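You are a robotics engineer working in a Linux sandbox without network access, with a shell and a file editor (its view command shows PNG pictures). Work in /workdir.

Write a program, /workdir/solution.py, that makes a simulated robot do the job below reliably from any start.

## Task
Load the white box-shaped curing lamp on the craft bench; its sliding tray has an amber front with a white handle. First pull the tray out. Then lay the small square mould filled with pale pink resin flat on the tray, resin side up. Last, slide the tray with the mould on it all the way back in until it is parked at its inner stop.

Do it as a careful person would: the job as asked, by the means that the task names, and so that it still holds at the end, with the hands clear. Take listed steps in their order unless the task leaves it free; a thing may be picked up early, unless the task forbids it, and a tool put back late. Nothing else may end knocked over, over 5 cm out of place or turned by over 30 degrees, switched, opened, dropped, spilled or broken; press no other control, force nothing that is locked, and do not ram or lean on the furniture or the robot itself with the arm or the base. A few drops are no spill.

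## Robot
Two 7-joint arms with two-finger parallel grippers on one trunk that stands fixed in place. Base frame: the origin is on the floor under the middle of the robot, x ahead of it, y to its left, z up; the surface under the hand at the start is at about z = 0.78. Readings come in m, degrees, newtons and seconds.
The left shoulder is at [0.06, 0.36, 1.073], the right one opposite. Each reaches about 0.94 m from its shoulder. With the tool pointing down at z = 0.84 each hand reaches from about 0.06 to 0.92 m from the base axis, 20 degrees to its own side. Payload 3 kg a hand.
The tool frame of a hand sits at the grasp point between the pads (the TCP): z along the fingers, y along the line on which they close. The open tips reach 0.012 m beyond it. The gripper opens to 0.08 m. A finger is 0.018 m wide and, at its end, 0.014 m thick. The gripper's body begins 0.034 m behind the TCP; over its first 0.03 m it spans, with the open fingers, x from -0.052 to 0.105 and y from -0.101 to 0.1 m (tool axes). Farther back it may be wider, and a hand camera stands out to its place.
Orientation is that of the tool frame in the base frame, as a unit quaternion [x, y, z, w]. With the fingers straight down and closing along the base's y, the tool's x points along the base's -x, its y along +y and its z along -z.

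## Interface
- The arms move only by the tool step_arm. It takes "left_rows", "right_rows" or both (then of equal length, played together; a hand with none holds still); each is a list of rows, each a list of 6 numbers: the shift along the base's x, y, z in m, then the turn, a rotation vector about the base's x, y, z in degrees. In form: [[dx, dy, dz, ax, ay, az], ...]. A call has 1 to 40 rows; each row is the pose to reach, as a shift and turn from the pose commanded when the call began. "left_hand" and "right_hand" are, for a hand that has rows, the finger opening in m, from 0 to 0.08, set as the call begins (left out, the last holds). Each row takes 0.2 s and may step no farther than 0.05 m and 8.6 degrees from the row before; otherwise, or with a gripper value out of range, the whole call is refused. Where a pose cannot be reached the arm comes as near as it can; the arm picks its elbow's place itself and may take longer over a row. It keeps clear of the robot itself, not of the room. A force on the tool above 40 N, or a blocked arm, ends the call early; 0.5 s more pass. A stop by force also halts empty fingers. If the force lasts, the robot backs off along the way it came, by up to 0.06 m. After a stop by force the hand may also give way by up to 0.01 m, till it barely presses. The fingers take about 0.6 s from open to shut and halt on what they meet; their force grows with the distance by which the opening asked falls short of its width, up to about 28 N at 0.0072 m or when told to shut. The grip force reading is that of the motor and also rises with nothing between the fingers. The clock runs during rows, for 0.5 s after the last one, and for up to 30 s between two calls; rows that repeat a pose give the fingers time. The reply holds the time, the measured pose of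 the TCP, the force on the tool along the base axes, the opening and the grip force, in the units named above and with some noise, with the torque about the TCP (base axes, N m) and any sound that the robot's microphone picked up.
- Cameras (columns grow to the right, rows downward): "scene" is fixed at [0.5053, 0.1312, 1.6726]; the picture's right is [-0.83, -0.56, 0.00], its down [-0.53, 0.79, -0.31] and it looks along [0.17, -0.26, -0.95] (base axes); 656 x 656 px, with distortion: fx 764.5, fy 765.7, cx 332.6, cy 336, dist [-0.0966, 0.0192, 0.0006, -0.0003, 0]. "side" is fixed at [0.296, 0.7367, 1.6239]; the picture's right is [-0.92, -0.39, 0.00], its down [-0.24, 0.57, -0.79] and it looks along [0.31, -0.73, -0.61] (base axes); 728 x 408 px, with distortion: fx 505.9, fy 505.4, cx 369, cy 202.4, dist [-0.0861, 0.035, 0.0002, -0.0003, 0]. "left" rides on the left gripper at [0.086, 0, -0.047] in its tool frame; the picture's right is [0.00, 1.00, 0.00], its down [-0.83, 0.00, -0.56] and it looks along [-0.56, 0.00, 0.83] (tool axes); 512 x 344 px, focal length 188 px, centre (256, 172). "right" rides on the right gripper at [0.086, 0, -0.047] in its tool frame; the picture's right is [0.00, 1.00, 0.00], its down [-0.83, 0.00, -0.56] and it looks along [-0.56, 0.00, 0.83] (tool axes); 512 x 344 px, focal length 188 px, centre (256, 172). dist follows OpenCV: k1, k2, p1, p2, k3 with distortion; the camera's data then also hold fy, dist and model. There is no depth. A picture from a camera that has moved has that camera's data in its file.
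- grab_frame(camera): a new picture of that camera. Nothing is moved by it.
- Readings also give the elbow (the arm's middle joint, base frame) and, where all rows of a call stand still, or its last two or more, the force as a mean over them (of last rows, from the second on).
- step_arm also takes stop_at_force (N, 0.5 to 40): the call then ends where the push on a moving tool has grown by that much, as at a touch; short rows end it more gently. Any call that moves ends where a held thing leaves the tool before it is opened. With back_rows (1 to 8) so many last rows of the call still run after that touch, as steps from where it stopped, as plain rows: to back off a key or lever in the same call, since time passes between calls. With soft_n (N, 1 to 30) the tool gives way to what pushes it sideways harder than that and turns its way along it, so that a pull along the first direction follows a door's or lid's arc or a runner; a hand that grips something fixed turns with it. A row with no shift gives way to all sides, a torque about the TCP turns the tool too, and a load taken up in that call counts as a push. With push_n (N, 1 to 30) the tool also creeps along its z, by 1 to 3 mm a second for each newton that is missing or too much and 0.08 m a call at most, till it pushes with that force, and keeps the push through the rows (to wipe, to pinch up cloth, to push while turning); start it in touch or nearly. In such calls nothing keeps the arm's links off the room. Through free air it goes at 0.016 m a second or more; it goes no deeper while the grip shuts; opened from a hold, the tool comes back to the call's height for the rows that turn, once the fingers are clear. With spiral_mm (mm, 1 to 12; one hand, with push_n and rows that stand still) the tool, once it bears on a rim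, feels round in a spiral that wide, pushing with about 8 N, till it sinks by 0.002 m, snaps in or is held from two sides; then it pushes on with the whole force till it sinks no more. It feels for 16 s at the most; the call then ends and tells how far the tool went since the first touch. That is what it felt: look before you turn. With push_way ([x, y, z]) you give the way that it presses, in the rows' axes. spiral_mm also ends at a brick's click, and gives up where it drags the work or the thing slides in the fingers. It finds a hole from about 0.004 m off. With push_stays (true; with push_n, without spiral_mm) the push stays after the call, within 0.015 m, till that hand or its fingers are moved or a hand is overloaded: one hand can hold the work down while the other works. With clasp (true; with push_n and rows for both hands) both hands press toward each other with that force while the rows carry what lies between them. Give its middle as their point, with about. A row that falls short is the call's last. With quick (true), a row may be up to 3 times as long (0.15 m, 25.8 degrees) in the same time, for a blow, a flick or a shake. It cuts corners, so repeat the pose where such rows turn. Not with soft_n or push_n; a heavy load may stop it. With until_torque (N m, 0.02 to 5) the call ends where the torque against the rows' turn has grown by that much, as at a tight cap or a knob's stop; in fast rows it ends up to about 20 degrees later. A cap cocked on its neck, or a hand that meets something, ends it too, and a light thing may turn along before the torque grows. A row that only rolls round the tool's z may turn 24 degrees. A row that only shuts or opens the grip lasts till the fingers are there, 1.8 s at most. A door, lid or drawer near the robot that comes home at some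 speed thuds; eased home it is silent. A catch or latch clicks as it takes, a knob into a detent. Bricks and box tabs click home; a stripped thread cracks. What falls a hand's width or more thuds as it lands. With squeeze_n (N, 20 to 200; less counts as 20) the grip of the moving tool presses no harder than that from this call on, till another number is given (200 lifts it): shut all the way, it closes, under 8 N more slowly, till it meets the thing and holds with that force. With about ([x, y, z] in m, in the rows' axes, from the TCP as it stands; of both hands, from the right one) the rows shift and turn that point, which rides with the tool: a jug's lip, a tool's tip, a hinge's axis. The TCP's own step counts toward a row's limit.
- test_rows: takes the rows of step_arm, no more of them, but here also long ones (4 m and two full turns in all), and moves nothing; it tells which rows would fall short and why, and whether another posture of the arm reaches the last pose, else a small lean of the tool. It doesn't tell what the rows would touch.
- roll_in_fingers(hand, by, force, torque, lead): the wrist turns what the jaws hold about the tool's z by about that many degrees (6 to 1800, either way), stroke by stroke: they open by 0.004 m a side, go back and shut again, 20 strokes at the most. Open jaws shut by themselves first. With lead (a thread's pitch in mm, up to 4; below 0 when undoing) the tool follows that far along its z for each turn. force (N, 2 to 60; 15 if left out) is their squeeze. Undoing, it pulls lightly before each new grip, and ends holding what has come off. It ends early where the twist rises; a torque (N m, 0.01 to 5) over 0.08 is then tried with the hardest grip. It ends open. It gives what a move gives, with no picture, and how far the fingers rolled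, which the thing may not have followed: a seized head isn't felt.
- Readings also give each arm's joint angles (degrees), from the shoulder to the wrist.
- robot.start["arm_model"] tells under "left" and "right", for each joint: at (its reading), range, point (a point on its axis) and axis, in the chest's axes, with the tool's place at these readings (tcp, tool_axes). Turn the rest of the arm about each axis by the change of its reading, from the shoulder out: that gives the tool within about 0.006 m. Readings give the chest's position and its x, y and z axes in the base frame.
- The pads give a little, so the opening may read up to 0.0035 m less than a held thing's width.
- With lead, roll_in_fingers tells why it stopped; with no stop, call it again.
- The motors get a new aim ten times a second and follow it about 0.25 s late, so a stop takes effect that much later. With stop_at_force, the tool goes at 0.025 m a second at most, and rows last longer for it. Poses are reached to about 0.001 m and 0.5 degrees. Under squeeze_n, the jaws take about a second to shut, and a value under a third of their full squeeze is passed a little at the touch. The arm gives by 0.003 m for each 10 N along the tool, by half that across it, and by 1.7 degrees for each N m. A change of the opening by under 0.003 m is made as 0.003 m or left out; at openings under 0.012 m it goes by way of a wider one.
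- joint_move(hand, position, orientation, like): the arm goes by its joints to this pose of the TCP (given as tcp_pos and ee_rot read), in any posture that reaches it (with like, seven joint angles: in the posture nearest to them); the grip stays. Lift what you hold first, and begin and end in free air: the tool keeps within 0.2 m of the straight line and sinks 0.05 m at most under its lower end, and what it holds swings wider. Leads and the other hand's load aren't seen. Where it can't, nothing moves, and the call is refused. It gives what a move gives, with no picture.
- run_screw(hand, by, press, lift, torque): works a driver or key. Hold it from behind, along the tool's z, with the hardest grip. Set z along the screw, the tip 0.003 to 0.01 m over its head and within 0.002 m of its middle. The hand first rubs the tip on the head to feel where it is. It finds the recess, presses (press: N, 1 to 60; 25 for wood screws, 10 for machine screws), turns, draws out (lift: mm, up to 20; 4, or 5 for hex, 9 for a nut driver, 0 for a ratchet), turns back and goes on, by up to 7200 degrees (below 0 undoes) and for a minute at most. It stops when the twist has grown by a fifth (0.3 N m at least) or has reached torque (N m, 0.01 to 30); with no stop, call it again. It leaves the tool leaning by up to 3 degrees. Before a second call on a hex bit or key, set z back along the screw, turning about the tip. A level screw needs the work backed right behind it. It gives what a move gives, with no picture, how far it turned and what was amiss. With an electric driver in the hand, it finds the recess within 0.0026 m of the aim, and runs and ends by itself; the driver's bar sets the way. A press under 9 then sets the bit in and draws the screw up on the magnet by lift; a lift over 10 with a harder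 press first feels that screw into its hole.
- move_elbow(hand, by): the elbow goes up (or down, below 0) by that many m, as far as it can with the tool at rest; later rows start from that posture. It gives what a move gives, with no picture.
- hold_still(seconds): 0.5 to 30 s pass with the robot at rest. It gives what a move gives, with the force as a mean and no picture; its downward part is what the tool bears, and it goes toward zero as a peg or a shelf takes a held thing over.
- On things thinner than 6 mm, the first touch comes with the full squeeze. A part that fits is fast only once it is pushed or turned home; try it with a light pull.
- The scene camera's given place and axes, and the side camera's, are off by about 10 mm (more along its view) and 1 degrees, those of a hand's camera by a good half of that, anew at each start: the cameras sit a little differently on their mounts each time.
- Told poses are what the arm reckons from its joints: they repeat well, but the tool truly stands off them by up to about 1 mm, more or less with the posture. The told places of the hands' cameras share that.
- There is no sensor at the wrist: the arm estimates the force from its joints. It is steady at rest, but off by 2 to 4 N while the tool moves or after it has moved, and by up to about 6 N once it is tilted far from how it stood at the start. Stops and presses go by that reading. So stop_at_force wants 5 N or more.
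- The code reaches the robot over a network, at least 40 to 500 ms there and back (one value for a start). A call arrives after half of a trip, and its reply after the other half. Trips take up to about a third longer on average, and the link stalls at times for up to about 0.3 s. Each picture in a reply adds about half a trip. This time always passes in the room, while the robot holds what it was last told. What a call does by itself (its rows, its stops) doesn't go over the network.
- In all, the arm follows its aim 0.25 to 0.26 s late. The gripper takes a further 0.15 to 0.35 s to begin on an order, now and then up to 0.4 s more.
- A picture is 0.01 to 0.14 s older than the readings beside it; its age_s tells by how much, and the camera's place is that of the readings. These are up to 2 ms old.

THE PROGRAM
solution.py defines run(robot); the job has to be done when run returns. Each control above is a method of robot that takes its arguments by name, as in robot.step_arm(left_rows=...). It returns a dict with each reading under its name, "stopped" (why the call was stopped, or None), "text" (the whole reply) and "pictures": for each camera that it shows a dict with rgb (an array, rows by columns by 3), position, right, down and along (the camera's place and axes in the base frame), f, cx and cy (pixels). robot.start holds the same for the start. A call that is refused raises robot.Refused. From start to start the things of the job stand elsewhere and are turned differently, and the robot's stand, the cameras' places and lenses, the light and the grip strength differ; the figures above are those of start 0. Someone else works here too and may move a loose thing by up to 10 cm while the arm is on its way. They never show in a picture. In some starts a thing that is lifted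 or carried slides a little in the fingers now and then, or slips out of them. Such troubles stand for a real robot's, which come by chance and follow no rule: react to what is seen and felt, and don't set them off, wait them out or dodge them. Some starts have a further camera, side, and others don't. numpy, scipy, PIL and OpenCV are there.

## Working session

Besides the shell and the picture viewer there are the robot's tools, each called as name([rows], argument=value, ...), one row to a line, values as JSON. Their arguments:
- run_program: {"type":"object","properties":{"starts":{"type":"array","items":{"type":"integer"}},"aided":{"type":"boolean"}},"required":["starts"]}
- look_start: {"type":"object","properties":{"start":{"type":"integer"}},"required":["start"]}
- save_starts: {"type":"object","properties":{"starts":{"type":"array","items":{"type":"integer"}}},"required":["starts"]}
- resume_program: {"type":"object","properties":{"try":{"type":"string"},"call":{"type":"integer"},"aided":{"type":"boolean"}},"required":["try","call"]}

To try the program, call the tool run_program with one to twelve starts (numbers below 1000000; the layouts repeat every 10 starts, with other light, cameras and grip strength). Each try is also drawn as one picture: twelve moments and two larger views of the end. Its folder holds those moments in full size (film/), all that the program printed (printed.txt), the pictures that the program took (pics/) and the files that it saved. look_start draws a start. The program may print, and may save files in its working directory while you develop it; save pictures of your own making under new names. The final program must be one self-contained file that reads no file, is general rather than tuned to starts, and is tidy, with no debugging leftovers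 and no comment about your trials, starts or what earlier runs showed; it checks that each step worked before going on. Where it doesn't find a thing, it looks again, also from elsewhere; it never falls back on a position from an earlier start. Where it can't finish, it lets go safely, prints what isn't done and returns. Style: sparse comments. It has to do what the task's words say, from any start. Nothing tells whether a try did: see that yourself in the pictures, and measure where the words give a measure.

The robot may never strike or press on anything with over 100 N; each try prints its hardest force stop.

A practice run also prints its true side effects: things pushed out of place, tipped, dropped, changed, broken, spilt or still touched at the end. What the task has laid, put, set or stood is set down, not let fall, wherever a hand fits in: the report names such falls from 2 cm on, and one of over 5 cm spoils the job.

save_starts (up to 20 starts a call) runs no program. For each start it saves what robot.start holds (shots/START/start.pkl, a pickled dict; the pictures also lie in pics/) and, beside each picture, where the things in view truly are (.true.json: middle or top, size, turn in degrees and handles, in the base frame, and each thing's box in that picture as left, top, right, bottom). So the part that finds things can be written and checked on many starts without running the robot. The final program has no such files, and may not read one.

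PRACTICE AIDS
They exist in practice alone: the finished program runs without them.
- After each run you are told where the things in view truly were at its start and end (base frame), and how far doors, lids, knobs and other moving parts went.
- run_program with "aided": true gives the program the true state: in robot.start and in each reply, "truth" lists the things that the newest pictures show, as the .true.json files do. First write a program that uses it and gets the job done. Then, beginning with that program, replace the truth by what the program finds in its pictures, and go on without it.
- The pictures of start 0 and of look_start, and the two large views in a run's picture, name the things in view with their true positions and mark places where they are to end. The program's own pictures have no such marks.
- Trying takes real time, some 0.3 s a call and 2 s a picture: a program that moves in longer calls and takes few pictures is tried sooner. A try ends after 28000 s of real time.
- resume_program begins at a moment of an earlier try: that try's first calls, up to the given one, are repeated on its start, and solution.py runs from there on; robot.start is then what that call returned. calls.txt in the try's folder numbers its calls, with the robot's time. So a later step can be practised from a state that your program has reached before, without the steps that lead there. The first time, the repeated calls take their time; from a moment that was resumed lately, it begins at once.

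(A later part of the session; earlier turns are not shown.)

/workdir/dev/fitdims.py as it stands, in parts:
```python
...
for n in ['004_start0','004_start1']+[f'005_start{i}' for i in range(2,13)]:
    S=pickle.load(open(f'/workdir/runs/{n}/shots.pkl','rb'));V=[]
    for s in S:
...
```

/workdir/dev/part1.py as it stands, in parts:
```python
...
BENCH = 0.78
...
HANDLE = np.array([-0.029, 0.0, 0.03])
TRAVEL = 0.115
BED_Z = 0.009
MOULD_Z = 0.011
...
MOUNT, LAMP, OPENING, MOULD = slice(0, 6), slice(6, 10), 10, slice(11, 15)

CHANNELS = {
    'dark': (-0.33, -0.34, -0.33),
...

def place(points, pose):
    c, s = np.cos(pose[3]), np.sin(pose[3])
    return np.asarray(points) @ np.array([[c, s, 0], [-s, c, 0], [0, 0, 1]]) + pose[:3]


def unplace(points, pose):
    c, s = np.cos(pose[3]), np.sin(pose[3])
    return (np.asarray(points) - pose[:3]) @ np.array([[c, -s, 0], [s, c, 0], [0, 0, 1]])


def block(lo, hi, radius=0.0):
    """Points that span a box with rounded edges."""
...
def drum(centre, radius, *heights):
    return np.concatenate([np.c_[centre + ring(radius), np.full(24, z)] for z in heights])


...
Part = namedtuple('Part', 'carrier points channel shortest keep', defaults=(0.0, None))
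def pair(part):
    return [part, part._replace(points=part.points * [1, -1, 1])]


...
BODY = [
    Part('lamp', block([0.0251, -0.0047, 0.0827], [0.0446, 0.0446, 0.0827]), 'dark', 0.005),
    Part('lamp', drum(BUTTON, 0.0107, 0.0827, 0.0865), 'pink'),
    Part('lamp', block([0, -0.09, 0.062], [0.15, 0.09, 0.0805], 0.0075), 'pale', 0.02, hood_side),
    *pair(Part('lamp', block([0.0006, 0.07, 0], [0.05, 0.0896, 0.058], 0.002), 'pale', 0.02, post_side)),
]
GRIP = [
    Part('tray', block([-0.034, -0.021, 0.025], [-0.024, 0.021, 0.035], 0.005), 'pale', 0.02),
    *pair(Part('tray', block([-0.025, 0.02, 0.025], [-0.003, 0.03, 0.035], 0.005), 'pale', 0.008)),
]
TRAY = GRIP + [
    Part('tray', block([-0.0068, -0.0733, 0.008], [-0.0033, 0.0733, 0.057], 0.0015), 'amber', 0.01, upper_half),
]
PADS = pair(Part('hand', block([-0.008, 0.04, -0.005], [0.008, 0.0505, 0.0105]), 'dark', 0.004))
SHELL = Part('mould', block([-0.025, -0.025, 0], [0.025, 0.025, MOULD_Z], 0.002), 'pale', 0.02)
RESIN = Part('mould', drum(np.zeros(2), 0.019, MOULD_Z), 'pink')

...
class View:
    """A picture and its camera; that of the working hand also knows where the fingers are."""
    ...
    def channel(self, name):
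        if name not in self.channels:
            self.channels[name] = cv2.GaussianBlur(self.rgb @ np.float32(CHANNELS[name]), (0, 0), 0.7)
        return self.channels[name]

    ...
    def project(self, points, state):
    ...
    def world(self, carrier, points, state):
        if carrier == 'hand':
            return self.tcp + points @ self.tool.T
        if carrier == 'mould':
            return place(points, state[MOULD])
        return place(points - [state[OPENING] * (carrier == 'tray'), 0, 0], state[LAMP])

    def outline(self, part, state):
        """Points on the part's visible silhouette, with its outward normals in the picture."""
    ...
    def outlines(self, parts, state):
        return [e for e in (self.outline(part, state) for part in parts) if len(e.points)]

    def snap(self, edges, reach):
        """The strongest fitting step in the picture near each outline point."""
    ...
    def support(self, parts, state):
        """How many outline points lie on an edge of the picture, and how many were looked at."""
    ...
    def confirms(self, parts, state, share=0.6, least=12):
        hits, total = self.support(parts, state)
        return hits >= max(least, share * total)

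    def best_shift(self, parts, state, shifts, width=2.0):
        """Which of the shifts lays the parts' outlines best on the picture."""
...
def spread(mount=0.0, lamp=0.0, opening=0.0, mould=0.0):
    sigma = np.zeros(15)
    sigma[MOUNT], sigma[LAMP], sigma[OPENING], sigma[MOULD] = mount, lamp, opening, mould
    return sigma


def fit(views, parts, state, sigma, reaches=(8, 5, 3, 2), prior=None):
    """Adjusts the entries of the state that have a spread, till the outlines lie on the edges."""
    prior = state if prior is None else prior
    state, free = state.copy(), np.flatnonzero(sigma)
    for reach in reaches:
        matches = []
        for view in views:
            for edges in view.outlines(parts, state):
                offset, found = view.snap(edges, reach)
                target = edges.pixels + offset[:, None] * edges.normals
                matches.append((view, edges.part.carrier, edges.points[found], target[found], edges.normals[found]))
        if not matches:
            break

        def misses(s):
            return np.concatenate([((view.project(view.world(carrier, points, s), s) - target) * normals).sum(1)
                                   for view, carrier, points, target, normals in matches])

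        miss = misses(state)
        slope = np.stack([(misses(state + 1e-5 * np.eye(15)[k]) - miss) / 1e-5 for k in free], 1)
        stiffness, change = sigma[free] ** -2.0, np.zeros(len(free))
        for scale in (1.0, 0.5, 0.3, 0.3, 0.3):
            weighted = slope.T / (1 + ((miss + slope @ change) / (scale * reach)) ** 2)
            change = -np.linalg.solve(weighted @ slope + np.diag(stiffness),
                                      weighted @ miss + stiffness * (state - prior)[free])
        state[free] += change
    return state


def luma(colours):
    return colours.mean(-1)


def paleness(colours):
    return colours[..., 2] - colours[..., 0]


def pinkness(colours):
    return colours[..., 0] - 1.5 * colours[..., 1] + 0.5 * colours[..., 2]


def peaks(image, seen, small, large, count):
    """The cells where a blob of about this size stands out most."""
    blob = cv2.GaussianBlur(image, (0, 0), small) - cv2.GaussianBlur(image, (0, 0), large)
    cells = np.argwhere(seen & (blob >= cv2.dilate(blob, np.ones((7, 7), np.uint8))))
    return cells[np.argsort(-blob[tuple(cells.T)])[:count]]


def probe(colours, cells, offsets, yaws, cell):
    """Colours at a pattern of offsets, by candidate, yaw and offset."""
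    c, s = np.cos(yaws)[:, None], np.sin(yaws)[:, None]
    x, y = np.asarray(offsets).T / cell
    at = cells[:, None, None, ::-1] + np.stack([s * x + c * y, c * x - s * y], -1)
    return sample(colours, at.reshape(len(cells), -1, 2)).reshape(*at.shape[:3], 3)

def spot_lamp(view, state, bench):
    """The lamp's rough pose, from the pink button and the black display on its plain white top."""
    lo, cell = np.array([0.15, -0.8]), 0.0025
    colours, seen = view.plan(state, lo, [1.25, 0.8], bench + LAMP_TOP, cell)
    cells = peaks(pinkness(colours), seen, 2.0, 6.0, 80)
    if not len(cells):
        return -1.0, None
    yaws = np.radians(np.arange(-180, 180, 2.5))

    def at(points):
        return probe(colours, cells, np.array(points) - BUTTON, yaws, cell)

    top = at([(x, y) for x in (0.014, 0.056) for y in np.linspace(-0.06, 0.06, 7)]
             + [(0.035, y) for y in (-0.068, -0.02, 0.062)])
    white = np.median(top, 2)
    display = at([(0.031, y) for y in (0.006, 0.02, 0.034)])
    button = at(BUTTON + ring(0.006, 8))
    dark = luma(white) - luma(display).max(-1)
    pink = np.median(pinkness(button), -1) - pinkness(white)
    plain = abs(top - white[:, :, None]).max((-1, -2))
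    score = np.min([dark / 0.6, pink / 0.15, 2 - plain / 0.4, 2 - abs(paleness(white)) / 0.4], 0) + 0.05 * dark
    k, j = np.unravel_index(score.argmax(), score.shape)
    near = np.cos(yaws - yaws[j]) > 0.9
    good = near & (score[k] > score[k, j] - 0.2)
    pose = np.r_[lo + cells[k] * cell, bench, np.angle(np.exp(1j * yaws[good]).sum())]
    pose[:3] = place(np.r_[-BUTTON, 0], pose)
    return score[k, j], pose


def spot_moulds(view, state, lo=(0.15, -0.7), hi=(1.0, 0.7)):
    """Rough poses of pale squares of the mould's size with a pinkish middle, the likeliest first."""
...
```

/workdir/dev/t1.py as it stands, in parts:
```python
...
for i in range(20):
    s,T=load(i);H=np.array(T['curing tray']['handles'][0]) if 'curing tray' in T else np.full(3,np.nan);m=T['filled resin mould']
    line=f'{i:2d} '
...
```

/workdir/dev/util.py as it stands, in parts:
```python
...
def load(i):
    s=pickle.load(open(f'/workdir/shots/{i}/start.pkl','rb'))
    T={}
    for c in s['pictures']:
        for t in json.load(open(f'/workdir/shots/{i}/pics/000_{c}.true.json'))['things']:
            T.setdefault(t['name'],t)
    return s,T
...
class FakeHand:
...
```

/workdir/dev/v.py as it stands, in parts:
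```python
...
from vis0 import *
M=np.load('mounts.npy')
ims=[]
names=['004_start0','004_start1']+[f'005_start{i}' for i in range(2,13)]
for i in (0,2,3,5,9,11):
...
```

View /tmp/a.png

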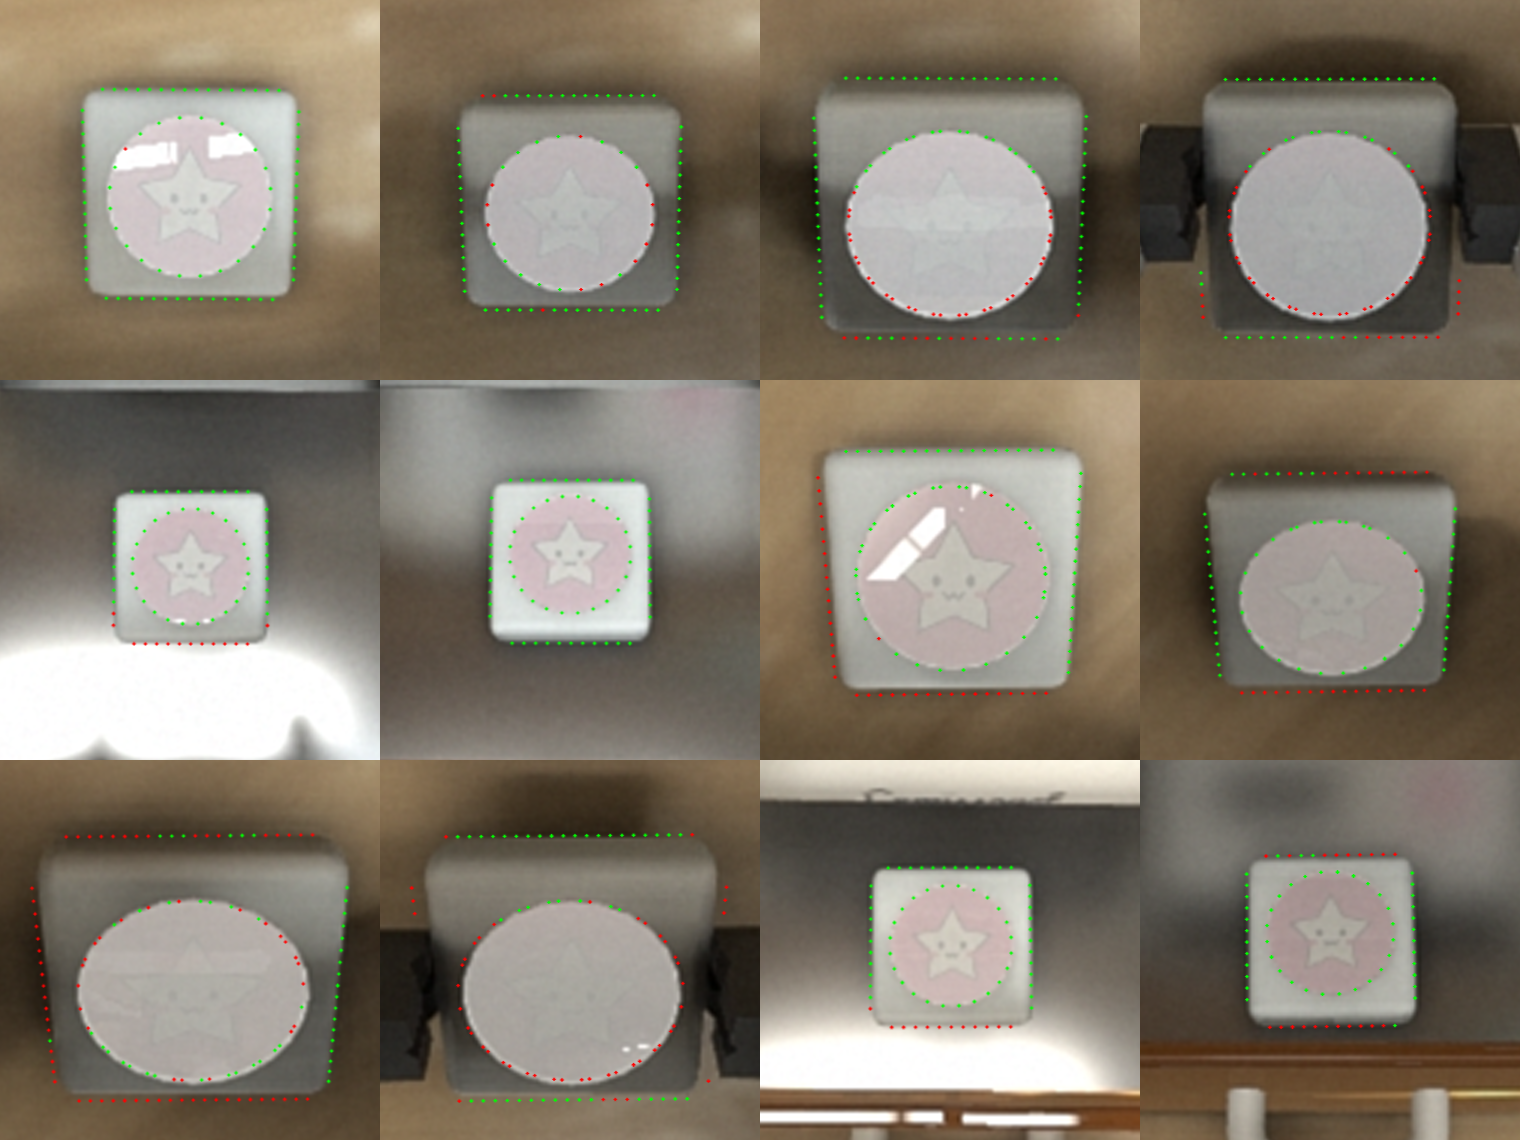

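```bash
cd /workdir/dev; python3 - <<'E'
s=open('part1.py').read()
a=s.index("CHANNELS = {");b=s.index("def place(")
s=s[:a]+'''
def luma(colours):
    return colours.mean(-1)


def paleness(colours):
    return colours[..., 2] - colours[..., 0]


def pinkness(colours):
    return colours[..., 0] - 1.5 * colours[..., 1] + 0.5 * colours[..., 2]


CHANNELS = {
    'dark': lambda rgb: -luma(rgb),
    'light': luma,
    'pink': pinkness,
    'pale': lambda rgb: rgb[..., 2] - 0.6 * rgb[..., 0],
    'grey': lambda rgb: 100 * paleness(np.log(rgb + 8)),
    'amber': lambda rgb: -0.3 * rgb[..., 1] - 0.7 * rgb[..., 2],
}


'''+s[b:]
a=s.index("def luma(colours):",s.index("def fit("));b=s.index("def peaks(")
s=s[:a]+s[b:]
s=s.replace("cv2.GaussianBlur(self.rgb @ np.float32(CHANNELS[name]), (0, 0), 0.7)","CHANNELS[name](cv2.GaussianBlur(self.rgb, (0, 0), 0.7))")
s=s.replace("""SHELL = Part('mould', block([-0.025, -0.025, 0], [0.025, 0.025, MOULD_Z], 0.002), 'pale', 0.02)
RESIN = Part('mould', drum(np.zeros(2), 0.019, MOULD_Z), 'pink')""","""SHELL = Part('mould', block([-0.025, -0.025, 0], [0.025, 0.025, 0.01], 0.003), 'grey', 0.02)
RESIN = Part('mould', drum(np.zeros(2), 0.019, MOULD_Z), 'pink')
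GLOSS = Part('mould', drum(np.zeros(2), 0.0198, 0.0105), 'light')""")
open('part1.py','w').write(s)
E
cat > t2.py <<'E'
from util import *
from part1 import *
from scipy.optimize import least_squares
M=np.load('mounts.npy')
names=['004_start0','004_start1']+[f'005_start{i}' for i in range(2,13)]
data=[]
for i,(n,m) in enumerate(zip(names,M)):
    S=pickle.load(open(f'/workdir/runs/{n}/shots.pkl','rb'))
    st=np.zeros(15);st[:6]=m
    data+=[(View(s['pic'],FakeHand(s['state'])),st,i) for s in S[:5:2]]
x=np.r_[-.009,.04,-.005,.009,.0497,.0105,np.zeros(39)];x0=x.copy()
def pads(x): return pair(Part('hand',block(x[:3],x[3:6]),'dark',0.004))
def S_(st,x,i): s=st.copy();s[:3]+=x[6+3*i:9+3*i];return s
for R in (5,3,2,2):
    P=pads(x);mt=[]
    for v,st,i in data:
        for sg,p in zip((1,-1),P):
            e=v.outline(p,S_(st,x,i));off,f=v.snap(e,R)
            t=((e.points*[1,sg,1])-x[:3])/(x[3:6]-x[:3])
            mt.append((v,st,i,sg,t[f],(e.pixels+off[:,None]*e.normals)[f],e.normals[f]))
    def r(x): return np.r_[np.concatenate([((v.project(v.world('hand',(x[:3]+t*(x[3:6]-x[:3]))*[1,sg,1],st),S_(st,x,i))-w)*n).sum(1) for v,st,i,sg,t,w,n in mt]),np.repeat((x-x0)*300,3),[(x[0]+x[3])*1e5]*30]
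    o=least_squares(r,x,loss='soft_l1',f_scale=R/4,x_scale=1e-3);x=o.x;print(x[:6]*1000,np.median(abs(o.fun)))
print((x[6:].reshape(-1,3)*1000).round(1).T)
for n,m in zip(names[:2],M):
    S=pickle.load(open(f'/workdir/runs/{n}/shots.pkl','rb'))
    for s in S:
        if s['tag'] in('mould','msurvey','astride','placed','held','near','high') and s['cam']=='right':
            t=s['truth']['filled resin mould'];st=np.zeros(15);st[:6]=m;st[MOULD]=np.r_[t['centre'][:2],t['foot_top_z'][0],np.radians(t['yaw'])]
            v=View(s['pic'],FakeHand(s['state']))
            f=fit([v],[SHELL,RESIN,GLOSS],st,spread(mould=[.01,.01,0.01*(s['tag'] in('near','high')),.2]))
            print(s['tag'],((f-st)[MOULD]*[1e3,1e3,1e3,57.3]).round(1),v.support([SHELL],f),v.support([SHELL._replace(channel='light')],f),v.support([RESIN],f),v.support([GLOSS],f),[float(np.median(v.snap(e,3)[0]).round(1)) for e in v.outlines([SHELL,RESIN,GLOSS],f)])
E
time python3 t2.py
```

```text
[-8.8092 41.0536 -4.2827  8.8092 50.6814 11.5436] 0.7162661347798323
[-8.8293 40.7419 -4.5469  8.8293 50.1725 11.0019] 0.6241946642495677
[-8.979  40.4824 -4.7278  8.979  49.635  10.3781] 0.45106304904299943
[-9.1157 40.6187 -4.6861  9.1157 49.6075 10.2472] 0.3941267188039742
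[[-0.   0.4  0.1  0.8  1.  -1.2  0.5  0.3  0.1  0.4 -0.1  0.   0.4]
 [-0.8 -0.2 -1.2 -0.7 -1.  -0.3 -0.6  0.  -0.6 -1.3 -0.7 -0.9 -0.4]
 [-0.7  0.7 -0.9 -0.6 -1.1 -0.5 -0.3  1.2 -0.3 -1.7 -0.8 -1.6 -0.1]]
msurvey [0.6 0.5 0.  0.3] (24, 24) (24, 24) (23, 24) (13, 24) [0.3, 0.1, -0.5]
mould [0.5 0.1 0.  0.2] (43, 43) (43, 43) (24, 24) (17, 24) [0.4, 0.1, -0.8]
mould [0.2 0.2 0.  0.2] (59, 59) (59, 59) (23, 24) (24, 24) [0.5, 0.0, -0.6]
mould [-0.1  0.1  0.   0.1] (58, 58) (43, 58) (18, 24) (23, 24) [0.5, -0.1, -0.6]
astride [-0.3  0.   0.   0.2] (70, 70) (59, 70) (17, 48) (36, 48) [0.5, 0.0, -0.6]
held [-0.   0.6  0.   0.3] (38, 45) (29, 45) (13, 48) (18, 48) [0.5, -0.5, -1.9]
near [-0.6  0.1 -0.1  2.5] (30, 44) (14, 44) (13, 48) (20, 48) [0.3, -0.5, -1.6]
high [-1.4 -0.9 -0.9  2.7] (35, 45) (13, 45) (12, 46) (27, 48) [-0.0, 0.1, -0.8]
placed [-0.3  0.   0.  -0. ] (9, 47) (24, 47) (21, 24) (24, 24) [-0.0, 0.2, -0.5]
placed [ 0.5 -0.1  0.   0.8] (28, 42) (30, 42) (24, 24) (9, 24) [0.2, -0.1, -2.8]
placed [-0.1  0.1  0.  -0.8] (28, 44) (44, 44) (24, 24) (0, 24) [0.7, 0.1, -2.8]
msurvey [-0.4 -0.8  0.  -0.9] (24, 24) (21, 24) (24, 24) (2, 24) [0.2, -0.1, -2.2]
mould [ 0.4 -1.   0.  -0.4] (51, 51) (51, 51) (24, 24) (7, 24) [0.5, 0.0, -1.8]
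mould [ 0.1 -0.9  0.  -0.2] (68, 68) (67, 68) (38, 38) (31, 48) [0.4, -0.0, -0.9]
mould [-0.2 -0.2  0.  -1.2] (57, 61) (43, 61) (28, 28) (26, 30) [0.3, 0.4, -0.9]
astride [-0.8  0.1  0.  -0.4] (71, 74) (56, 74) (16, 44) (48, 48) [0.6, 0.1, -0.4]
held [ 0.7  1.3  0.  -0.7] (47, 49) (34, 49) (12, 44) (36, 48) [0.3, 0.3, -0.5]
near [ 1.  -0.7  1.4 -0.1] (41, 48) (28, 48) (12, 48) (20, 48) [0.0, -0.4, -2.1]
high [ 1.1  2.3  2.  -0.3] (48, 52) (10, 52) (5, 44) (28, 48) [0.1, -0.1, -0.3]
placed [ 0.5 -0.2  0.  -1.3] (3, 50) (13, 50) (6, 24) (8, 24) [-2.1, -0.8, -0.1]
placed [ 0.5 -0.5  0.  -0.1] (26, 44) (33, 44) (24, 24) (12, 24) [0.1, -0.0, -0.8]
placed [-0.  -0.3  0.   0.1] (31, 45) (39, 45) (24, 24) (0, 24) [0.4, -0.1, -2.8]
real	0m3.873s
user	0m5.757s
sys	0m0.175s
```

```bash
cd /workdir; grep -n -B3 -A3 "shot down" runs/004_start1/printed.txt | cut -c1-330; grep -n -B3 -A1 "shot down" runs/004_start0/printed.txt | cut -c1-330; cd dev; python3 - <<'E'
from util import *
S=pickle.load(open('/workdir/runs/004_start1/shots.pkl','rb'))
for k,t in S[-1]['truth'].items():
    if 'size' in t: print(k,t['centre'],t['size'],t['foot_top_z'])
s,T=load(0)
for j in s['arm_model']['right']['joints'] if 'joints' in s['arm_model']['right'] else []: print(j['range'],j['at'])
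for j in s['arm_model']['left']['joints'] if 'joints' in s['arm_model']['left'] else []: print(j['range'],j['at'])
E
```

```text
51-52.1 [ 0.8153 -0.0983  0.8157] F [-2.2, 0.9, 1.3] gap 0.0462 17.2 q [  -2   64   33   68  -48   46 -137] M [0.814, -0.098, 0.803] -90.0 0  
52-  shot low
53-54.2 [ 0.8152 -0.0987  0.8075] F [-1.2, -0.3, 3.5] gap 0.0462 16.7 q [  -2   65   33   67  -48   46 -138] M [0.814, -0.098, 0.795] -90.0 1 stopped in row 6 (right hand): the force on the tool changed by as much as was asked; the commanded pose now lies on the row's line, as far along as the tool got 
54:  shot down
55-56.3 [ 0.8152 -0.0987  0.8075] F [-1.3, -0.2, 3.3] gap 0.0702 0.0 q [  -2   65   33   67  -48   46 -138] M [0.814, -0.098, 0.794] -90.0 0  
56-  shot released
57-57.8 [ 0.815  -0.0988  0.8621] F [0.5, 1.5, 0.0] gap 0.0702 0.1 q [  -3   60   35   70  -46   49 -139] M [0.814, -0.098, 0.794] -90.0 0  
53-69.5 [ 0.8708 -0.0483  0.8164] F [1.3, -1.8, -1.4] gap 0.0469 17.5 q [  12   79   26   38  -45   46 -141] M [0.862, -0.048, 0.805] -90.0 0  
54-  shot low
55-72.3 [ 0.8716 -0.0477  0.8062] F [-0.6, -2.5, 2.6] gap 0.0469 17.6 q [  13   82   26   34  -44   46 -143] M [0.863, -0.047, 0.795] -90.0 0  
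56:  shot down
57-75.0 [ 0.8716 -0.0476  0.8062] F [1.2, -1.9, 0.0] gap 0.07 0.0 q [  13   82   26   34  -44   46 -143] M [0.863, -0.047, 0.794] -90.0 0  
filled resin mould [0.884, -0.099, 0.794] [0.05, 0.05, 0.011] [0.789, 0.8]
brooch [0.642, -0.32, 0.785] [0.04, 0.04, 0.01] [0.78, 0.79]
rubber stamp [0.645, -0.41, 0.812] [0.045, 0.025, 0.064] [0.78, 0.844]
bangle [0.69, -0.25, 0.786] [0.06, 0.06, 0.012] [0.78, 0.792]
label roll [0.688, 0.218, 0.805] [0.056, 0.056, 0.05] [0.78, 0.83]
heart bead board [0.652, 0.125, 0.783] [0.075, 0.075, 0.005] [0.78, 0.785]
ink pad [0.73, -0.43, 0.787] [0.085, 0.055, 0.014] [0.78, 0.794]
spent label roll [0.648, 0.338, 0.805] [0.024, 0.024, 0.05] [0.78, 0.83]
fish bead board [0.672, 0.025, 0.783] [0.075, 0.075, 0.005] [0.78, 0.785]
order card [0.69, -0.55, 0.78] [0.1, 0.14, 0.001] [0.78, 0.781]
pin back [0.66, 0.425, 0.786] [0.056, 0.056, 0.004] [0.784, 0.788]
blanks tray [0.66, 0.53, 0.784] [0.29, 0.08, 0.008] [0.78, 0.788]
badge shell [0.66, 0.565, 0.785] [0.056, 0.056, 0.003] [0.784, 0.787]Traceback (most recent call last):
  File "<stdin>", line 4, in <module>
KeyError: 'centre'
```

```bash
cd /workdir/dev; python3 - <<'E'
s=open('part1.py').read()
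s=s.replace("block([-0.008, 0.04, -0.005], [0.008, 0.0505, 0.0105])","block([-0.009, 0.0406, -0.0047], [0.009, 0.0496, 0.0102])")
s=s.replace("[0.025, 0.025, 0.01], 0.003)","[0.025, 0.025, 0.0104], 0.0025)").replace("0.0198, 0.0105","0.0195, 0.0105")
open('part1.py','w').write(s)
E
cat > part2.py <<'E'


class Trouble(Exception):
    """A step didn't work out."""


def attitude(tilt, yaw):
    """Fingers leaning forward by tilt degrees toward yaw, with the camera on the leading side."""
    s, c = np.sin(np.radians(tilt)), np.cos(np.radians(tilt))
    return Rot.from_euler('z', yaw) * Rot.from_matrix([[c, 0, s], [0, -1, 0], [s, 0, -c]])


class Hand:
    def __init__(self, robot, side):
        self.robot, self.side = robot, side
        self.sign = 1 if side == 'left' else -1
        self.note(robot.start)

    def note(self, reply):
        self.pos = np.array(reply[self.side + '_tcp_pos'], float)
        self.rot = Rot.from_quat(reply[self.side + '_ee_rot'])
        self.gap = reply[self.side + '_finger_gap']

    def play(self, rows, grip=None, **options):
        options[self.side + '_rows'] = np.asarray(rows, float).tolist()
        if grip is not None:
            options[self.side + '_hand'] = grip
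        reply = self.robot.step_arm(**options)
        self.note(reply)
        return reply['stopped']

    @staticmethod
    def rows(shift, turn=(0, 0, 0), step=0.04):
        count = int(np.clip(np.ceil(max(np.linalg.norm(shift) / step, np.linalg.norm(turn) / 7)), 1, 40))
        return np.outer(np.arange(1, count + 1) / count, np.r_[shift, turn])

    def rows_to(self, pos, rot=None, step=0.04):
        turn = np.zeros(3) if rot is None else (rot * self.rot.inv()).as_rotvec(degrees=True)
        return self.rows(pos - self.pos, turn, step)

    def shift(self, by, step=0.02, **options):
        return self.play(self.rows(by, step=step), **options)

    def go(self, pos, rot=None, step=0.04, within=0.02, grip=None):
        for _ in range(3):
            stopped = self.play(self.rows_to(pos, rot, step), grip)
            if stopped:
                raise Trouble(stopped)
            miss = np.linalg.norm(pos - self.pos)
            if miss < within:
                return
        if miss > within + 0.002:
            raise Trouble('the hand fell short of its aim')

    def reaches(self, pos, rot):
        reply = self.robot.test_rows(**{self.side + '_rows': self.rows_to(pos, rot).tolist()})
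        return 'every row' in reply['text']

    def grip(self, opening, **options):
        self.play(np.zeros((5, 6)), opening, **options)

    def look(self):
        return View(self.robot.grab_frame(camera=self.side)['pictures'][self.side], self)


def slab(lo, hi, spacing=0.006):
    axes = [np.linspace(a, b, int((b - a) / spacing) + 2) if b > a else [a] for a, b in zip(lo, hi)]
    return np.stack(np.meshgrid(*axes), -1).reshape(-1, 3)


# The low parts of the open gripper in tool axes: fingers, palm, motor box, camera.
GRIPPER = np.concatenate([
    slab([-0.009, 0.04, -0.034], [0.009, 0.054, 0.012]), slab([-0.009, -0.054, -0.034], [0.009, -0.04, 0.012]),
    slab([-0.03, -0.1, -0.034], [0.03, 0.1, -0.034]), slab([-0.052, -0.05, -0.082], [-0.03, 0.05, -0.045]),
    slab([0.075, -0.03, -0.049], [0.091, 0.03, -0.049]),
])

# Tilts at which the hand fits between the tray's front and the lamp, each with the
# distance from the handle to the TCP that it needs.
SEATS = {20: 0.101, 25: 0.105, 30: 0.111, 35: 0.117}
MOULD_SEAT = 0.096
HANDLE_TILT = 40
LAMP_SPREAD = [0.02, 0.02, 0.002, 0.05]
MOULD_SPREAD = [0.02, 0.02, 0.0, 0.3]
MOULD_PARTS = [SHELL, RESIN, GLOSS]


class Job:
    def __init__(self, robot):
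        self.robot = robot
        self.state = np.zeros(15)
        self.state[LAMP] = [0, 0, BENCH, 0]
        self.hand = None
        self.hint = None
        self.holding = None
        self.calibrated = False
        self.laid = False
        self.parked = False
        self.press = 0.002

    @property
    def yaw(self):
        return self.state[LAMP][3]

    @property
    def bench(self):
        return self.state[LAMP][2]

    @property
    def inward(self):
        return np.array([np.cos(self.yaw), np.sin(self.yaw), 0])

    def at_lamp(self, offset):
        return place(offset, self.state[LAMP])

    def at_handle(self, offset):
        return self.at_lamp(HANDLE - [self.state[OPENING], 0, 0] + offset)

    def from_handle(self, point):
        """A point in lamp axes, measured from the bench under the handle."""
        return unplace(point, self.state[LAMP]) + [self.state[OPENING] - HANDLE[0], 0, 0]

    def fixed_views(self):
        for name in ('scene', 'side'):
            if name in self.robot.start['pictures']:
                yield View(self.robot.grab_frame(camera=name)['pictures'][name])

    def lookouts(self):
        for x in (0.6, 0.42):
            for y in (0.08, 0.33, -0.17):
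                yield np.array([x, y * self.hand.sign, self.bench + 0.25])

    def prepare(self):
        """Picks the arm on the side of the work, parks the other and turns the camera forward."""
        views = [View(picture) for picture in self.robot.start['pictures'].values()]
        score, lamp = max((spot_lamp(view, self.state) for view in views), key=lambda found: found[0])
        moulds = [found for view in views for found in spot_moulds(view, self.state)]
        if moulds:
            self.hint = max(moulds, key=lambda found: found[0])[1]
        if score > 1.2:
            self.state[LAMP] = lamp
        middle = np.mean([self.state[LAMP][1]] + [self.hint[1]] * bool(moulds) if moulds else self.state[LAMP][1])
        sides = ('left', 'right') if middle > 0.06 else ('right', 'left')
        hand, idle = (Hand(self.robot, side) for side in sides)
        idle.go(np.array([0.45, 0.42 * idle.sign, BENCH + 0.3]))
        hand.go(np.array([0.55, 0.25 * hand.sign, BENCH + 0.24]), attitude(0, hand.sign * np.pi / 2), grip=0.08)
        hand.go(np.array([0.55, 0.15 * hand.sign, BENCH + 0.24]), attitude(25, 0))
        self.hand = hand
        return score > 1.2

    def search_lamp(self):
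        def views():
            yield from self.fixed_views()
            for spot in self.lookouts():
                self.hand.go(spot, attitude(42, 0))
                yield self.hand.look()
                yield from self.fixed_views()

        for view in views():
            score, pose = spot_lamp(view, self.state)
            if score > 1.2:
                self.state[LAMP] = pose
                return
        raise Trouble('the lamp was not found')

    def aim_camera(self, view):
        """The finger pads in the picture tell how the camera is shifted on its mount."""
        self.state[MOUNT] = 0
        shifts = slab([-0.014, -0.014, -0.03], [0.014, 0.014, 0.03], 0.002)
        self.state[:3] = shifts[view.best_shift(PADS, self.state, -shifts @ view.axes, 3.0)]
        self.state = fit([view], PADS, self.state, spread(mount=[0.005] * 3 + [0.003] * 3), (4, 3))

    def survey_lamp(self):
        """Measures the lamp and the tray from above; returns that view."""
        for attempt in range(4):
            if attempt == 2:
                self.search_lamp()
            lift = 0.04 * (attempt % 2)
            self.rise_to(self.bench + 0.1)
            self.hand.go(self.at_lamp([-0.15, 0, 0.14 + lift]), attitude(42, self.yaw), grip=0.08)
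            view = self.hand.look()
            if not self.calibrated:
                self.aim_camera(view)
            score, pose = spot_lamp(view, self.state)
            if score < 1.0:
                continue
            self.state[LAMP] = pose
            sigma = spread(lamp=[0.02, 0.02, 0.002 if self.calibrated else 0.01, 0.05])
            state = fit([view], BODY, self.state, sigma, (8, 8, 5, 3))
            state[OPENING] = 0
            outs = np.arange(0, TRAVEL + 0.008, 0.001)
            state[OPENING] = outs[view.best_shift(TRAY, state, -outs[:, None] * place([1, 0, 0], np.r_[0, 0, 0, state[9]]))]
            state = fit([view], BODY + TRAY, state, sigma + spread(opening=0.01), (4, 3, 2))
            if view.confirms(BODY, state) and view.confirms(TRAY, state, 0.4, 8):
                self.state = state
                return view
        raise Trouble('the lamp could not be measured')

    def rise_to(self, z):
        if self.hand.pos[2] < z - 0.005:
            self.hand.shift([0, 0, z - self.hand.pos[2]])

    def hover_at_handle(self, overview=None):
        self.hand.go(self.at_handle([-0.03, 0, 0.04]), attitude(HANDLE_TILT, self.yaw), grip=0.08)
        view = self.hand.look()
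        views, parts, prior = [view], BODY + TRAY, self.state.copy()
        sigma = spread(lamp=LAMP_SPREAD, opening=0.005)
        if overview is not None and not self.calibrated:
            views, parts, prior[MOUNT] = [view, overview], parts + PADS, 0
            sigma = spread([0.006, 0.006, 0.012] + [0.008] * 3, [0.02, 0.02, 0.01, 0.05], 0.005)
        state = fit(views, parts, self.state, sigma, (8, 5, 3, 2), prior)
        if not (view.confirms(GRIP, state, 0.5, 8) and view.confirms(BODY + TRAY, state, 0.5)):
            raise Trouble('the handle is not where it was')
        self.state, self.calibrated = state, True

    def follow_lamp(self, moved):
        """After the handle has gone outward by so much, sees how far the lamp came along."""
        view, state = self.hand.look(), self.state.copy()
        state[OPENING] += moved
        drags = np.sign(moved) * np.arange(-0.002, abs(moved) + 0.002, 0.0005)
        drag = drags[view.best_shift(BODY, state, -drags[:, None] * self.inward)]
        state[LAMP][:3] -= drag * self.inward
        state[OPENING] -= drag
        state = fit([view], BODY + TRAY, state, spread(lamp=[0.005, 0.005, 0.001, 0.02], opening=0.005), (5, 3, 2))
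        if not view.confirms(TRAY, state, 0.4, 8):
            raise Trouble('the handle slipped from the fingers')
        before, self.state = self.state[OPENING], state
        return moved - (state[OPENING] - before)

    def slide_tray(self, goal):
        hand = self.hand
        hand.go(self.at_handle([0.004, 0, 0.002]), attitude(HANDLE_TILT, self.yaw), 0.01, 0.0007)
        self.holding = 'handle'
        hand.grip(0.0, squeeze_n=200)
        if not 0.054 < hand.gap < 0.064:
            raise Trouble('the handle was missed')
        # The lamp is about as easy to drag as its tray, so bear on the handle to hold it on the bench.
        pressed, longest = 0.0, 0.015
        way = np.sign(goal - self.state[OPENING])
        for _ in range(12):
            left = way * (goal - self.state[OPENING])
            if left < 0.001:
                break
            if pressed < self.press:
                hand.shift([0, 0, pressed - self.press], 0.001)
                pressed = self.press
            last = left < 0.008
            stroke = left + 0.0005 if last else min(longest, left - 0.004)
            start = hand.pos
            stopped = hand.shift(-way * stroke * self.inward, 0.001 if last else 0.003)
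            if stopped or hand.gap < 0.05:
                raise Trouble(stopped or 'the handle slipped from the fingers')
            drag = way * self.follow_lamp((start - hand.pos) @ self.inward)
            if drag > max(0.002, 0.25 * stroke):
                if self.press > 0.005 or (last and left < 0.004):
                    break
                self.press, longest = self.press + 0.001, 0.01
            else:
                longest = 0.03
        if goal == 0:
            hand.shift(0.0015 * self.inward, 0.0005)
        hand.shift([0, 0, pressed], 0.001)
        self.let_go()

    def let_go(self):
        if self.holding == 'handle':
            self.hand.grip(0.08)
            self.hand.shift([0, 0, 0.04] - 0.03 * self.inward)
        elif self.holding == 'mould':
            self.hand.grip(0.07)
            self.hand.shift([0, 0, 0.055], 0.015)
        self.holding = None

    def on_tray(self, pose):
        x, y, _ = self.from_handle(pose[:3])
        return 0.03 < x < 0.15 and abs(y) < 0.05

    def measure_mould(self, view, pose, reaches=(8, 5, 3, 2)):
        """The mould's fitted pose if its square outline is there, and whether resin shows in it."""
        state = self.state.copy()
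        state[MOULD] = pose
        shells = [SHELL._replace(channel='light')] if self.on_tray(pose) else [SHELL]
        state = fit([view], shells + [RESIN, GLOSS], state, spread(mould=MOULD_SPREAD), reaches)
        if not view.confirms(shells, state, 0.55):
            return None, False
        return state[MOULD], view.confirms([RESIN], state, 0.5, 8) or view.confirms([GLOSS], state, 0.6, 8)

    def mould_on_tray(self, view):
        """The pose of the mould if the view shows it lying flat on the tray, resin up."""
        state = self.state.copy()
        state[MOULD] = np.r_[self.at_handle([0.085, 0, BED_Z - HANDLE[2]]), self.yaw]
        shifts = slab([-0.045, -0.045, 0], [0.045, 0.045, 0], 0.0015)
        state[MOULD][:3] += shifts[view.best_shift([RESIN], state, shifts)]
        state = fit([view], [RESIN], state, spread(mould=[0.01, 0.01, 0, 0]), (3, 2))
        shell, options = [SHELL._replace(channel='light')], []
        for turn in np.radians(np.arange(-45, 45, 5)):
            state[MOULD][3] = self.yaw + turn
            options.append((view.support(shell, state)[0], state[MOULD].copy()))
        pose, resin = self.measure_mould(view, max(options, key=lambda option: option[0])[1], (3, 2))
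        return pose if resin else None

    def check_tray(self, overview):
        pose = self.mould_on_tray(overview)
        for offset, tilt in (([-0.03, 0, 0.06], 38), ([0.03, 0, 0.075], 32)):
            if pose is None:
                self.hand.go(self.at_handle(offset), attitude(tilt, self.yaw))
                pose = self.mould_on_tray(self.hand.look())
        return pose

    def find_mould(self):
        def spots():
            if self.hint is not None:
                yield np.r_[self.hint[:2] - 0.05 * self.inward[:2], self.bench + 0.17]
            for view in self.fixed_views():
                for _, pose in spot_moulds(view, self.state)[:1]:
                    yield np.r_[pose[:2] - 0.03 * self.inward[:2], self.bench + 0.21]
            yield from self.lookouts()

        rot = attitude(28, self.yaw)
        self.rise_to(self.bench + 0.13)
        for spot in spots():
            if not self.hand.reaches(spot, rot):
                continue
            self.hand.go(spot, rot, grip=0.08)
            view = self.hand.look()
            for score, rough in spot_moulds(view, self.state, spot[:2] - 0.3, spot[:2] + 0.3)[:3]:
                pose, resin = self.measure_mould(view, rough, (4, 3, 2))
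                if score > 0.7 and pose is not None and resin:
                    self.hint = pose
                    return pose
        raise Trouble('the mould was not found')

    def fits_in(self, pos, rot, margin=0.003):
        """Whether the open gripper can come straight down to this pose, past the lamp and the tray."""
        x, y, z = unplace(pos + rot.apply(GRIPPER), self.state[LAMP]).T
        out = self.state[OPENING]
        for near, far, half, top in ((0, 0.15, 0.09, 0.087), (-0.007 - out, -0.003 - out, 0.074, 0.057),
                                     (-0.034 - out, -0.006 - out, 0.03, 0.035)):
            if ((x > near - margin) & (x < far + margin) & (abs(y) < half + margin) & (z < top + margin)).any():
                return False
        return True

    @staticmethod
    def grasp_point(pose, tilt, yaw, lead):
        t = np.radians(tilt)
        return pose[:3] + [lead * np.cos(yaw), lead * np.sin(yaw), 0.012 * np.cos(t) + 0.009 * np.sin(t) + 0.002]

    def plan_grasp(self, pose):
        """Tilt, yaw and the TCP's lead over the mould's middle, for a grasp that also suits the tray."""
        hand = self.hand
        square = (pose[3] - self.yaw + np.pi / 4) % (np.pi / 2) - np.pi / 4
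        turns = sorted(square + np.radians([-90, 0, 90]), key=lambda turn: abs(turn - 0.15 * hand.sign))
        for turn in turns[:2]:
            for tilt, seat in SEATS.items():
                yaw, lead = self.yaw + turn, min(0.008, seat - MOULD_SEAT)
                grasp, rot = self.grasp_point(pose, tilt, yaw, lead), attitude(tilt, yaw)
                seated = self.at_lamp([HANDLE[0] - TRAVEL + seat + 0.004, 0, 0.025])
                if (self.fits_in(grasp, rot) and hand.reaches(seated, attitude(tilt, self.yaw))
                        and hand.reaches(grasp, rot)):
                    return tilt, yaw, lead
        return None

    def pick_mould(self, pose, tilt, yaw, lead):
        hand = self.hand
        for back, height in ((0.05, 0.07), (0.0, 0.03), (0.0, 0.03), (0.0, 0.03)):
            yaw += (pose[3] - yaw + np.pi / 4) % (np.pi / 2) - np.pi / 4
            hand.go(self.grasp_point(pose, tilt, yaw, lead - back) + [0, 0, height], attitude(tilt, yaw), grip=0.08)
            before, (pose, _) = pose, self.measure_mould(hand.look(), pose)
            if pose is None:
                raise Trouble('the mould is not where it was')
            self.hint = pose
            if not back and np.linalg.norm(pose[:2] - before[:2]) < 0.003:
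                break
        yaw += (pose[3] - yaw + np.pi / 4) % (np.pi / 2) - np.pi / 4
        grasp = self.grasp_point(pose, tilt, yaw, lead)
        hand.go(grasp + [0, 0, 0.014], attitude(tilt, yaw), 0.008)
        self.lower_to(grasp)
        if hand.pos[2] > grasp[2] + 0.003:
            raise Trouble('the fingers met something above the mould')
        self.holding = 'mould'
        hand.grip(0.0, squeeze_n=20)
        if not 0.042 < hand.gap < 0.053:
            raise Trouble('the mould was missed')
        self.in_hand = unplace(np.r_[hand.pos[:2] - lead * np.array([np.cos(yaw), np.sin(yaw)]), pose[2]],
                               np.r_[hand.pos, yaw])

    def lower_to(self, pos):
        return self.hand.play(self.hand.rows_to(pos, step=0.002), stop_at_force=6)

    def carry(self, offset, tilt, step):
        """Takes the mould to a place given from the bench under the handle, keeping it level."""
        self.hand.go(self.at_handle(np.array(offset) - [0, 0, HANDLE[2]] - self.in_hand), attitude(tilt, self.yaw), step)
        if self.hand.gap < 0.04:
            raise Trouble('the mould slipped from the fingers')

    def lay_mould(self, tilt):
        hand, seat = self.hand, SEATS[tilt] + self.in_hand[0]
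        high = 0.068
        if self.from_handle(hand.pos)[0] < -0.05:
            hand.go(hand.pos + [0, 0, 0.02], step=0.007)
            self.carry([-0.065, 0, 0.02], tilt, 0.02)
            self.carry([-0.04, 0, high], tilt, 0.015)
        else:
            hand.go(np.r_[hand.pos[:2], self.bench + high - self.in_hand[2]], step=0.01)
            self.carry([-0.04, 0, high], tilt, 0.02)
        view = hand.look()
        state = fit([view], BODY + TRAY, self.state, spread(lamp=[0.01, 0.01, 0.001, 0.02]))
        if not view.confirms(TRAY, state, 0.4):
            raise Trouble('the tray is not where it was')
        self.state = state
        self.carry([seat, 0, high], tilt, 0.02)
        self.carry([seat, 0, BED_Z + 0.012], tilt, 0.008)
        self.lower_to(self.at_handle([seat, 0, BED_Z - 0.001 - HANDLE[2]] - self.in_hand))
        self.hint = None
        self.let_go()

    def set_down(self):
        """Lowers a mould that is still held onto what lies under it."""
        hand = self.hand
        if self.holding == 'mould' and 0.042 < hand.gap < 0.053 and hasattr(self, 'in_hand'):
            if self.from_handle(hand.pos)[0] > -0.045 and hand.pos[2] > self.bench + 0.07:
                hand.shift((-0.07 - self.from_handle(hand.pos)[0]) * self.inward)
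            self.lower_to(np.r_[hand.pos[:2], self.bench - 0.001 - self.in_hand[2]])
        if self.holding == 'mould':
            self.hint = np.r_[hand.pos, 0]
        self.let_go()

    def advance(self):
        """Looks at the lamp and does the next step that is open."""
        overview = self.survey_lamp()
        if self.state[OPENING] > TRAVEL - 0.03:
            self.laid = self.tried and self.check_tray(overview) is not None
        if self.laid:
            self.hover_at_handle()
            if self.state[OPENING] > 0.001:
                self.slide_tray(0.0)
                self.hover_at_handle()
            self.parked = self.state[OPENING] < 0.0012
        elif self.state[OPENING] < TRAVEL - 0.006:
            self.hover_at_handle(overview)
            self.slide_tray(TRAVEL - 0.001)
        else:
            pose = self.find_mould()
            grasp = self.plan_grasp(pose)
            if grasp is None:
                raise Trouble('the mould is out of reach')
            self.tried = True
            self.pick_mould(pose, *grasp)
            self.lay_mould(grasp[0])

    def withdraw(self):
        self.rise_to(self.bench + 0.12)
        self.hand.shift([0, 0, 0.08] - 0.12 * self.inward, 0.04)

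    def run(self):
        self.tried = False
        if not self.prepare():
            self.search_lamp()
        for _ in range(14):
            try:
                self.advance()
            except Trouble as trouble:
                print('Trying again:', trouble)
                self.set_down()
            if self.parked:
                break
        self.withdraw()


def run(robot):
    job = Job(robot)
    job.run()
    print('Done.' if job.parked else 'Not done.')
E
sed -i 's/def spot_lamp(view, state, bench):/def spot_lamp(view, state):/; s/    lo, cell = np.array(\[0.15, -0.8\]), 0.0025/    lo, bench, cell = np.array([0.15, -0.8]), state[LAMP][2], 0.0025/' part1.py
cat > debug.py <<'E'


import pickle, sys, traceback
np.set_printoptions(precision=4, suppress=True, linewidth=200)
_run = run
def run(robot):
    log = open('log.txt', 'w'); shots = []; truth = {}; jobs = []
    def say(*a): print(*a, file=log, flush=True)
    def note(r):
        for t in r.get('truth') or []: truth[t['name']] = t
    def brief():
        m, t, l = truth.get('filled resin mould'), truth.get('curing tray'), truth.get('uv lamp')
        return ' '.join([f"M{m['centre']} {m['yaw']} t{m['tilt']}" if m else '', f"T{t['now']} {t['handles'][0]}" if t else '', f"L{l['centre']} {l['yaw']}" if l else ''])
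    note(robot.start)
    class R:
        start = robot.start; Refused = robot.Refused
        def step_arm(s, **k):
            r = robot.step_arm(**k); note(r); h = 'left' if 'left_rows' in k else 'right'
            say(r['clock'], [f.name for f in traceback.extract_stack()[:-1] if f.name not in ('play', 'go', 'shift')][-1], r[h + '_tcp_pos'], 'F', r[h + '_force'], 'g', r[h + '_finger_gap'], brief(), r['stopped'] or '', *[x for x in r['text'].split('\n') if 'sound' in x or 'heard' in x])
            s.last = r; return r
        def test_rows(s, **k):
            r = robot.test_rows(**k); say('  test', r['text'][:60]); return r
        def grab_frame(s, camera):
            r = robot.grab_frame(camera=camera); note(r); j = jobs[0]
            tag = [f.name for f in traceback.extract_stack()[:-1] if f.name != 'look'][-1]
            shots.append(dict(cam=camera, tag=tag, pic=r['pictures'][camera], state={k: v for k, v in s.last.items() if k not in ('pictures', 'truth')}, truth=dict(truth), est=j.state.copy()))
            say('  shot', len(shots) - 1, tag, camera); return r
    init = Job.__init__
    def spy(self, r): init(self, r); jobs.append(self)
    Job.__init__ = spy
    def wrap(name):
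        f = getattr(Job, name)
        def g(self, *a, **k):
            try: r = f(self, *a, **k)
            except Trouble as e: say('  TROUBLE', name, e); raise
            s = self.state
            say('  >', name, '' if isinstance(r, View) or r is None else r, *(() if 'mould' in name or 'grasp' in name else ('H', self.at_handle([0, 0, 0]), 'yaw %.2f open %.1f' % (np.degrees(s[9]), 1000 * s[10]), 'mount', (s[:6] * [1e3, 1e3, 1e3, 57.3, 57.3, 57.3]).round(1) if name in ('hover_at_handle', 'survey_lamp') else '')))
            return r
        setattr(Job, name, g)
    for n in ('survey_lamp', 'hover_at_handle', 'follow_lamp', 'measure_mould', 'mould_on_tray', 'plan_grasp', 'check_held'):
        if hasattr(Job, n): wrap(n)
    try: _run(R())
    finally: pickle.dump(shots, open('shots.pkl', 'wb'))
E
cat > build.sh <<'E'
#!/bin/bash
cd /workdir/dev
if [ "$1" = debug ]; then cat part1.py part2.py debug.py > ../solution.py; else cat part1.py part2.py > ../solution.py; fi
python3 -c "import sys; sys.path.insert(0,'/workdir'); import solution" && wc -l ../solution.py
E
chmod +x build.sh; ./build.sh debug
```

```text
894 ../solution.py
```

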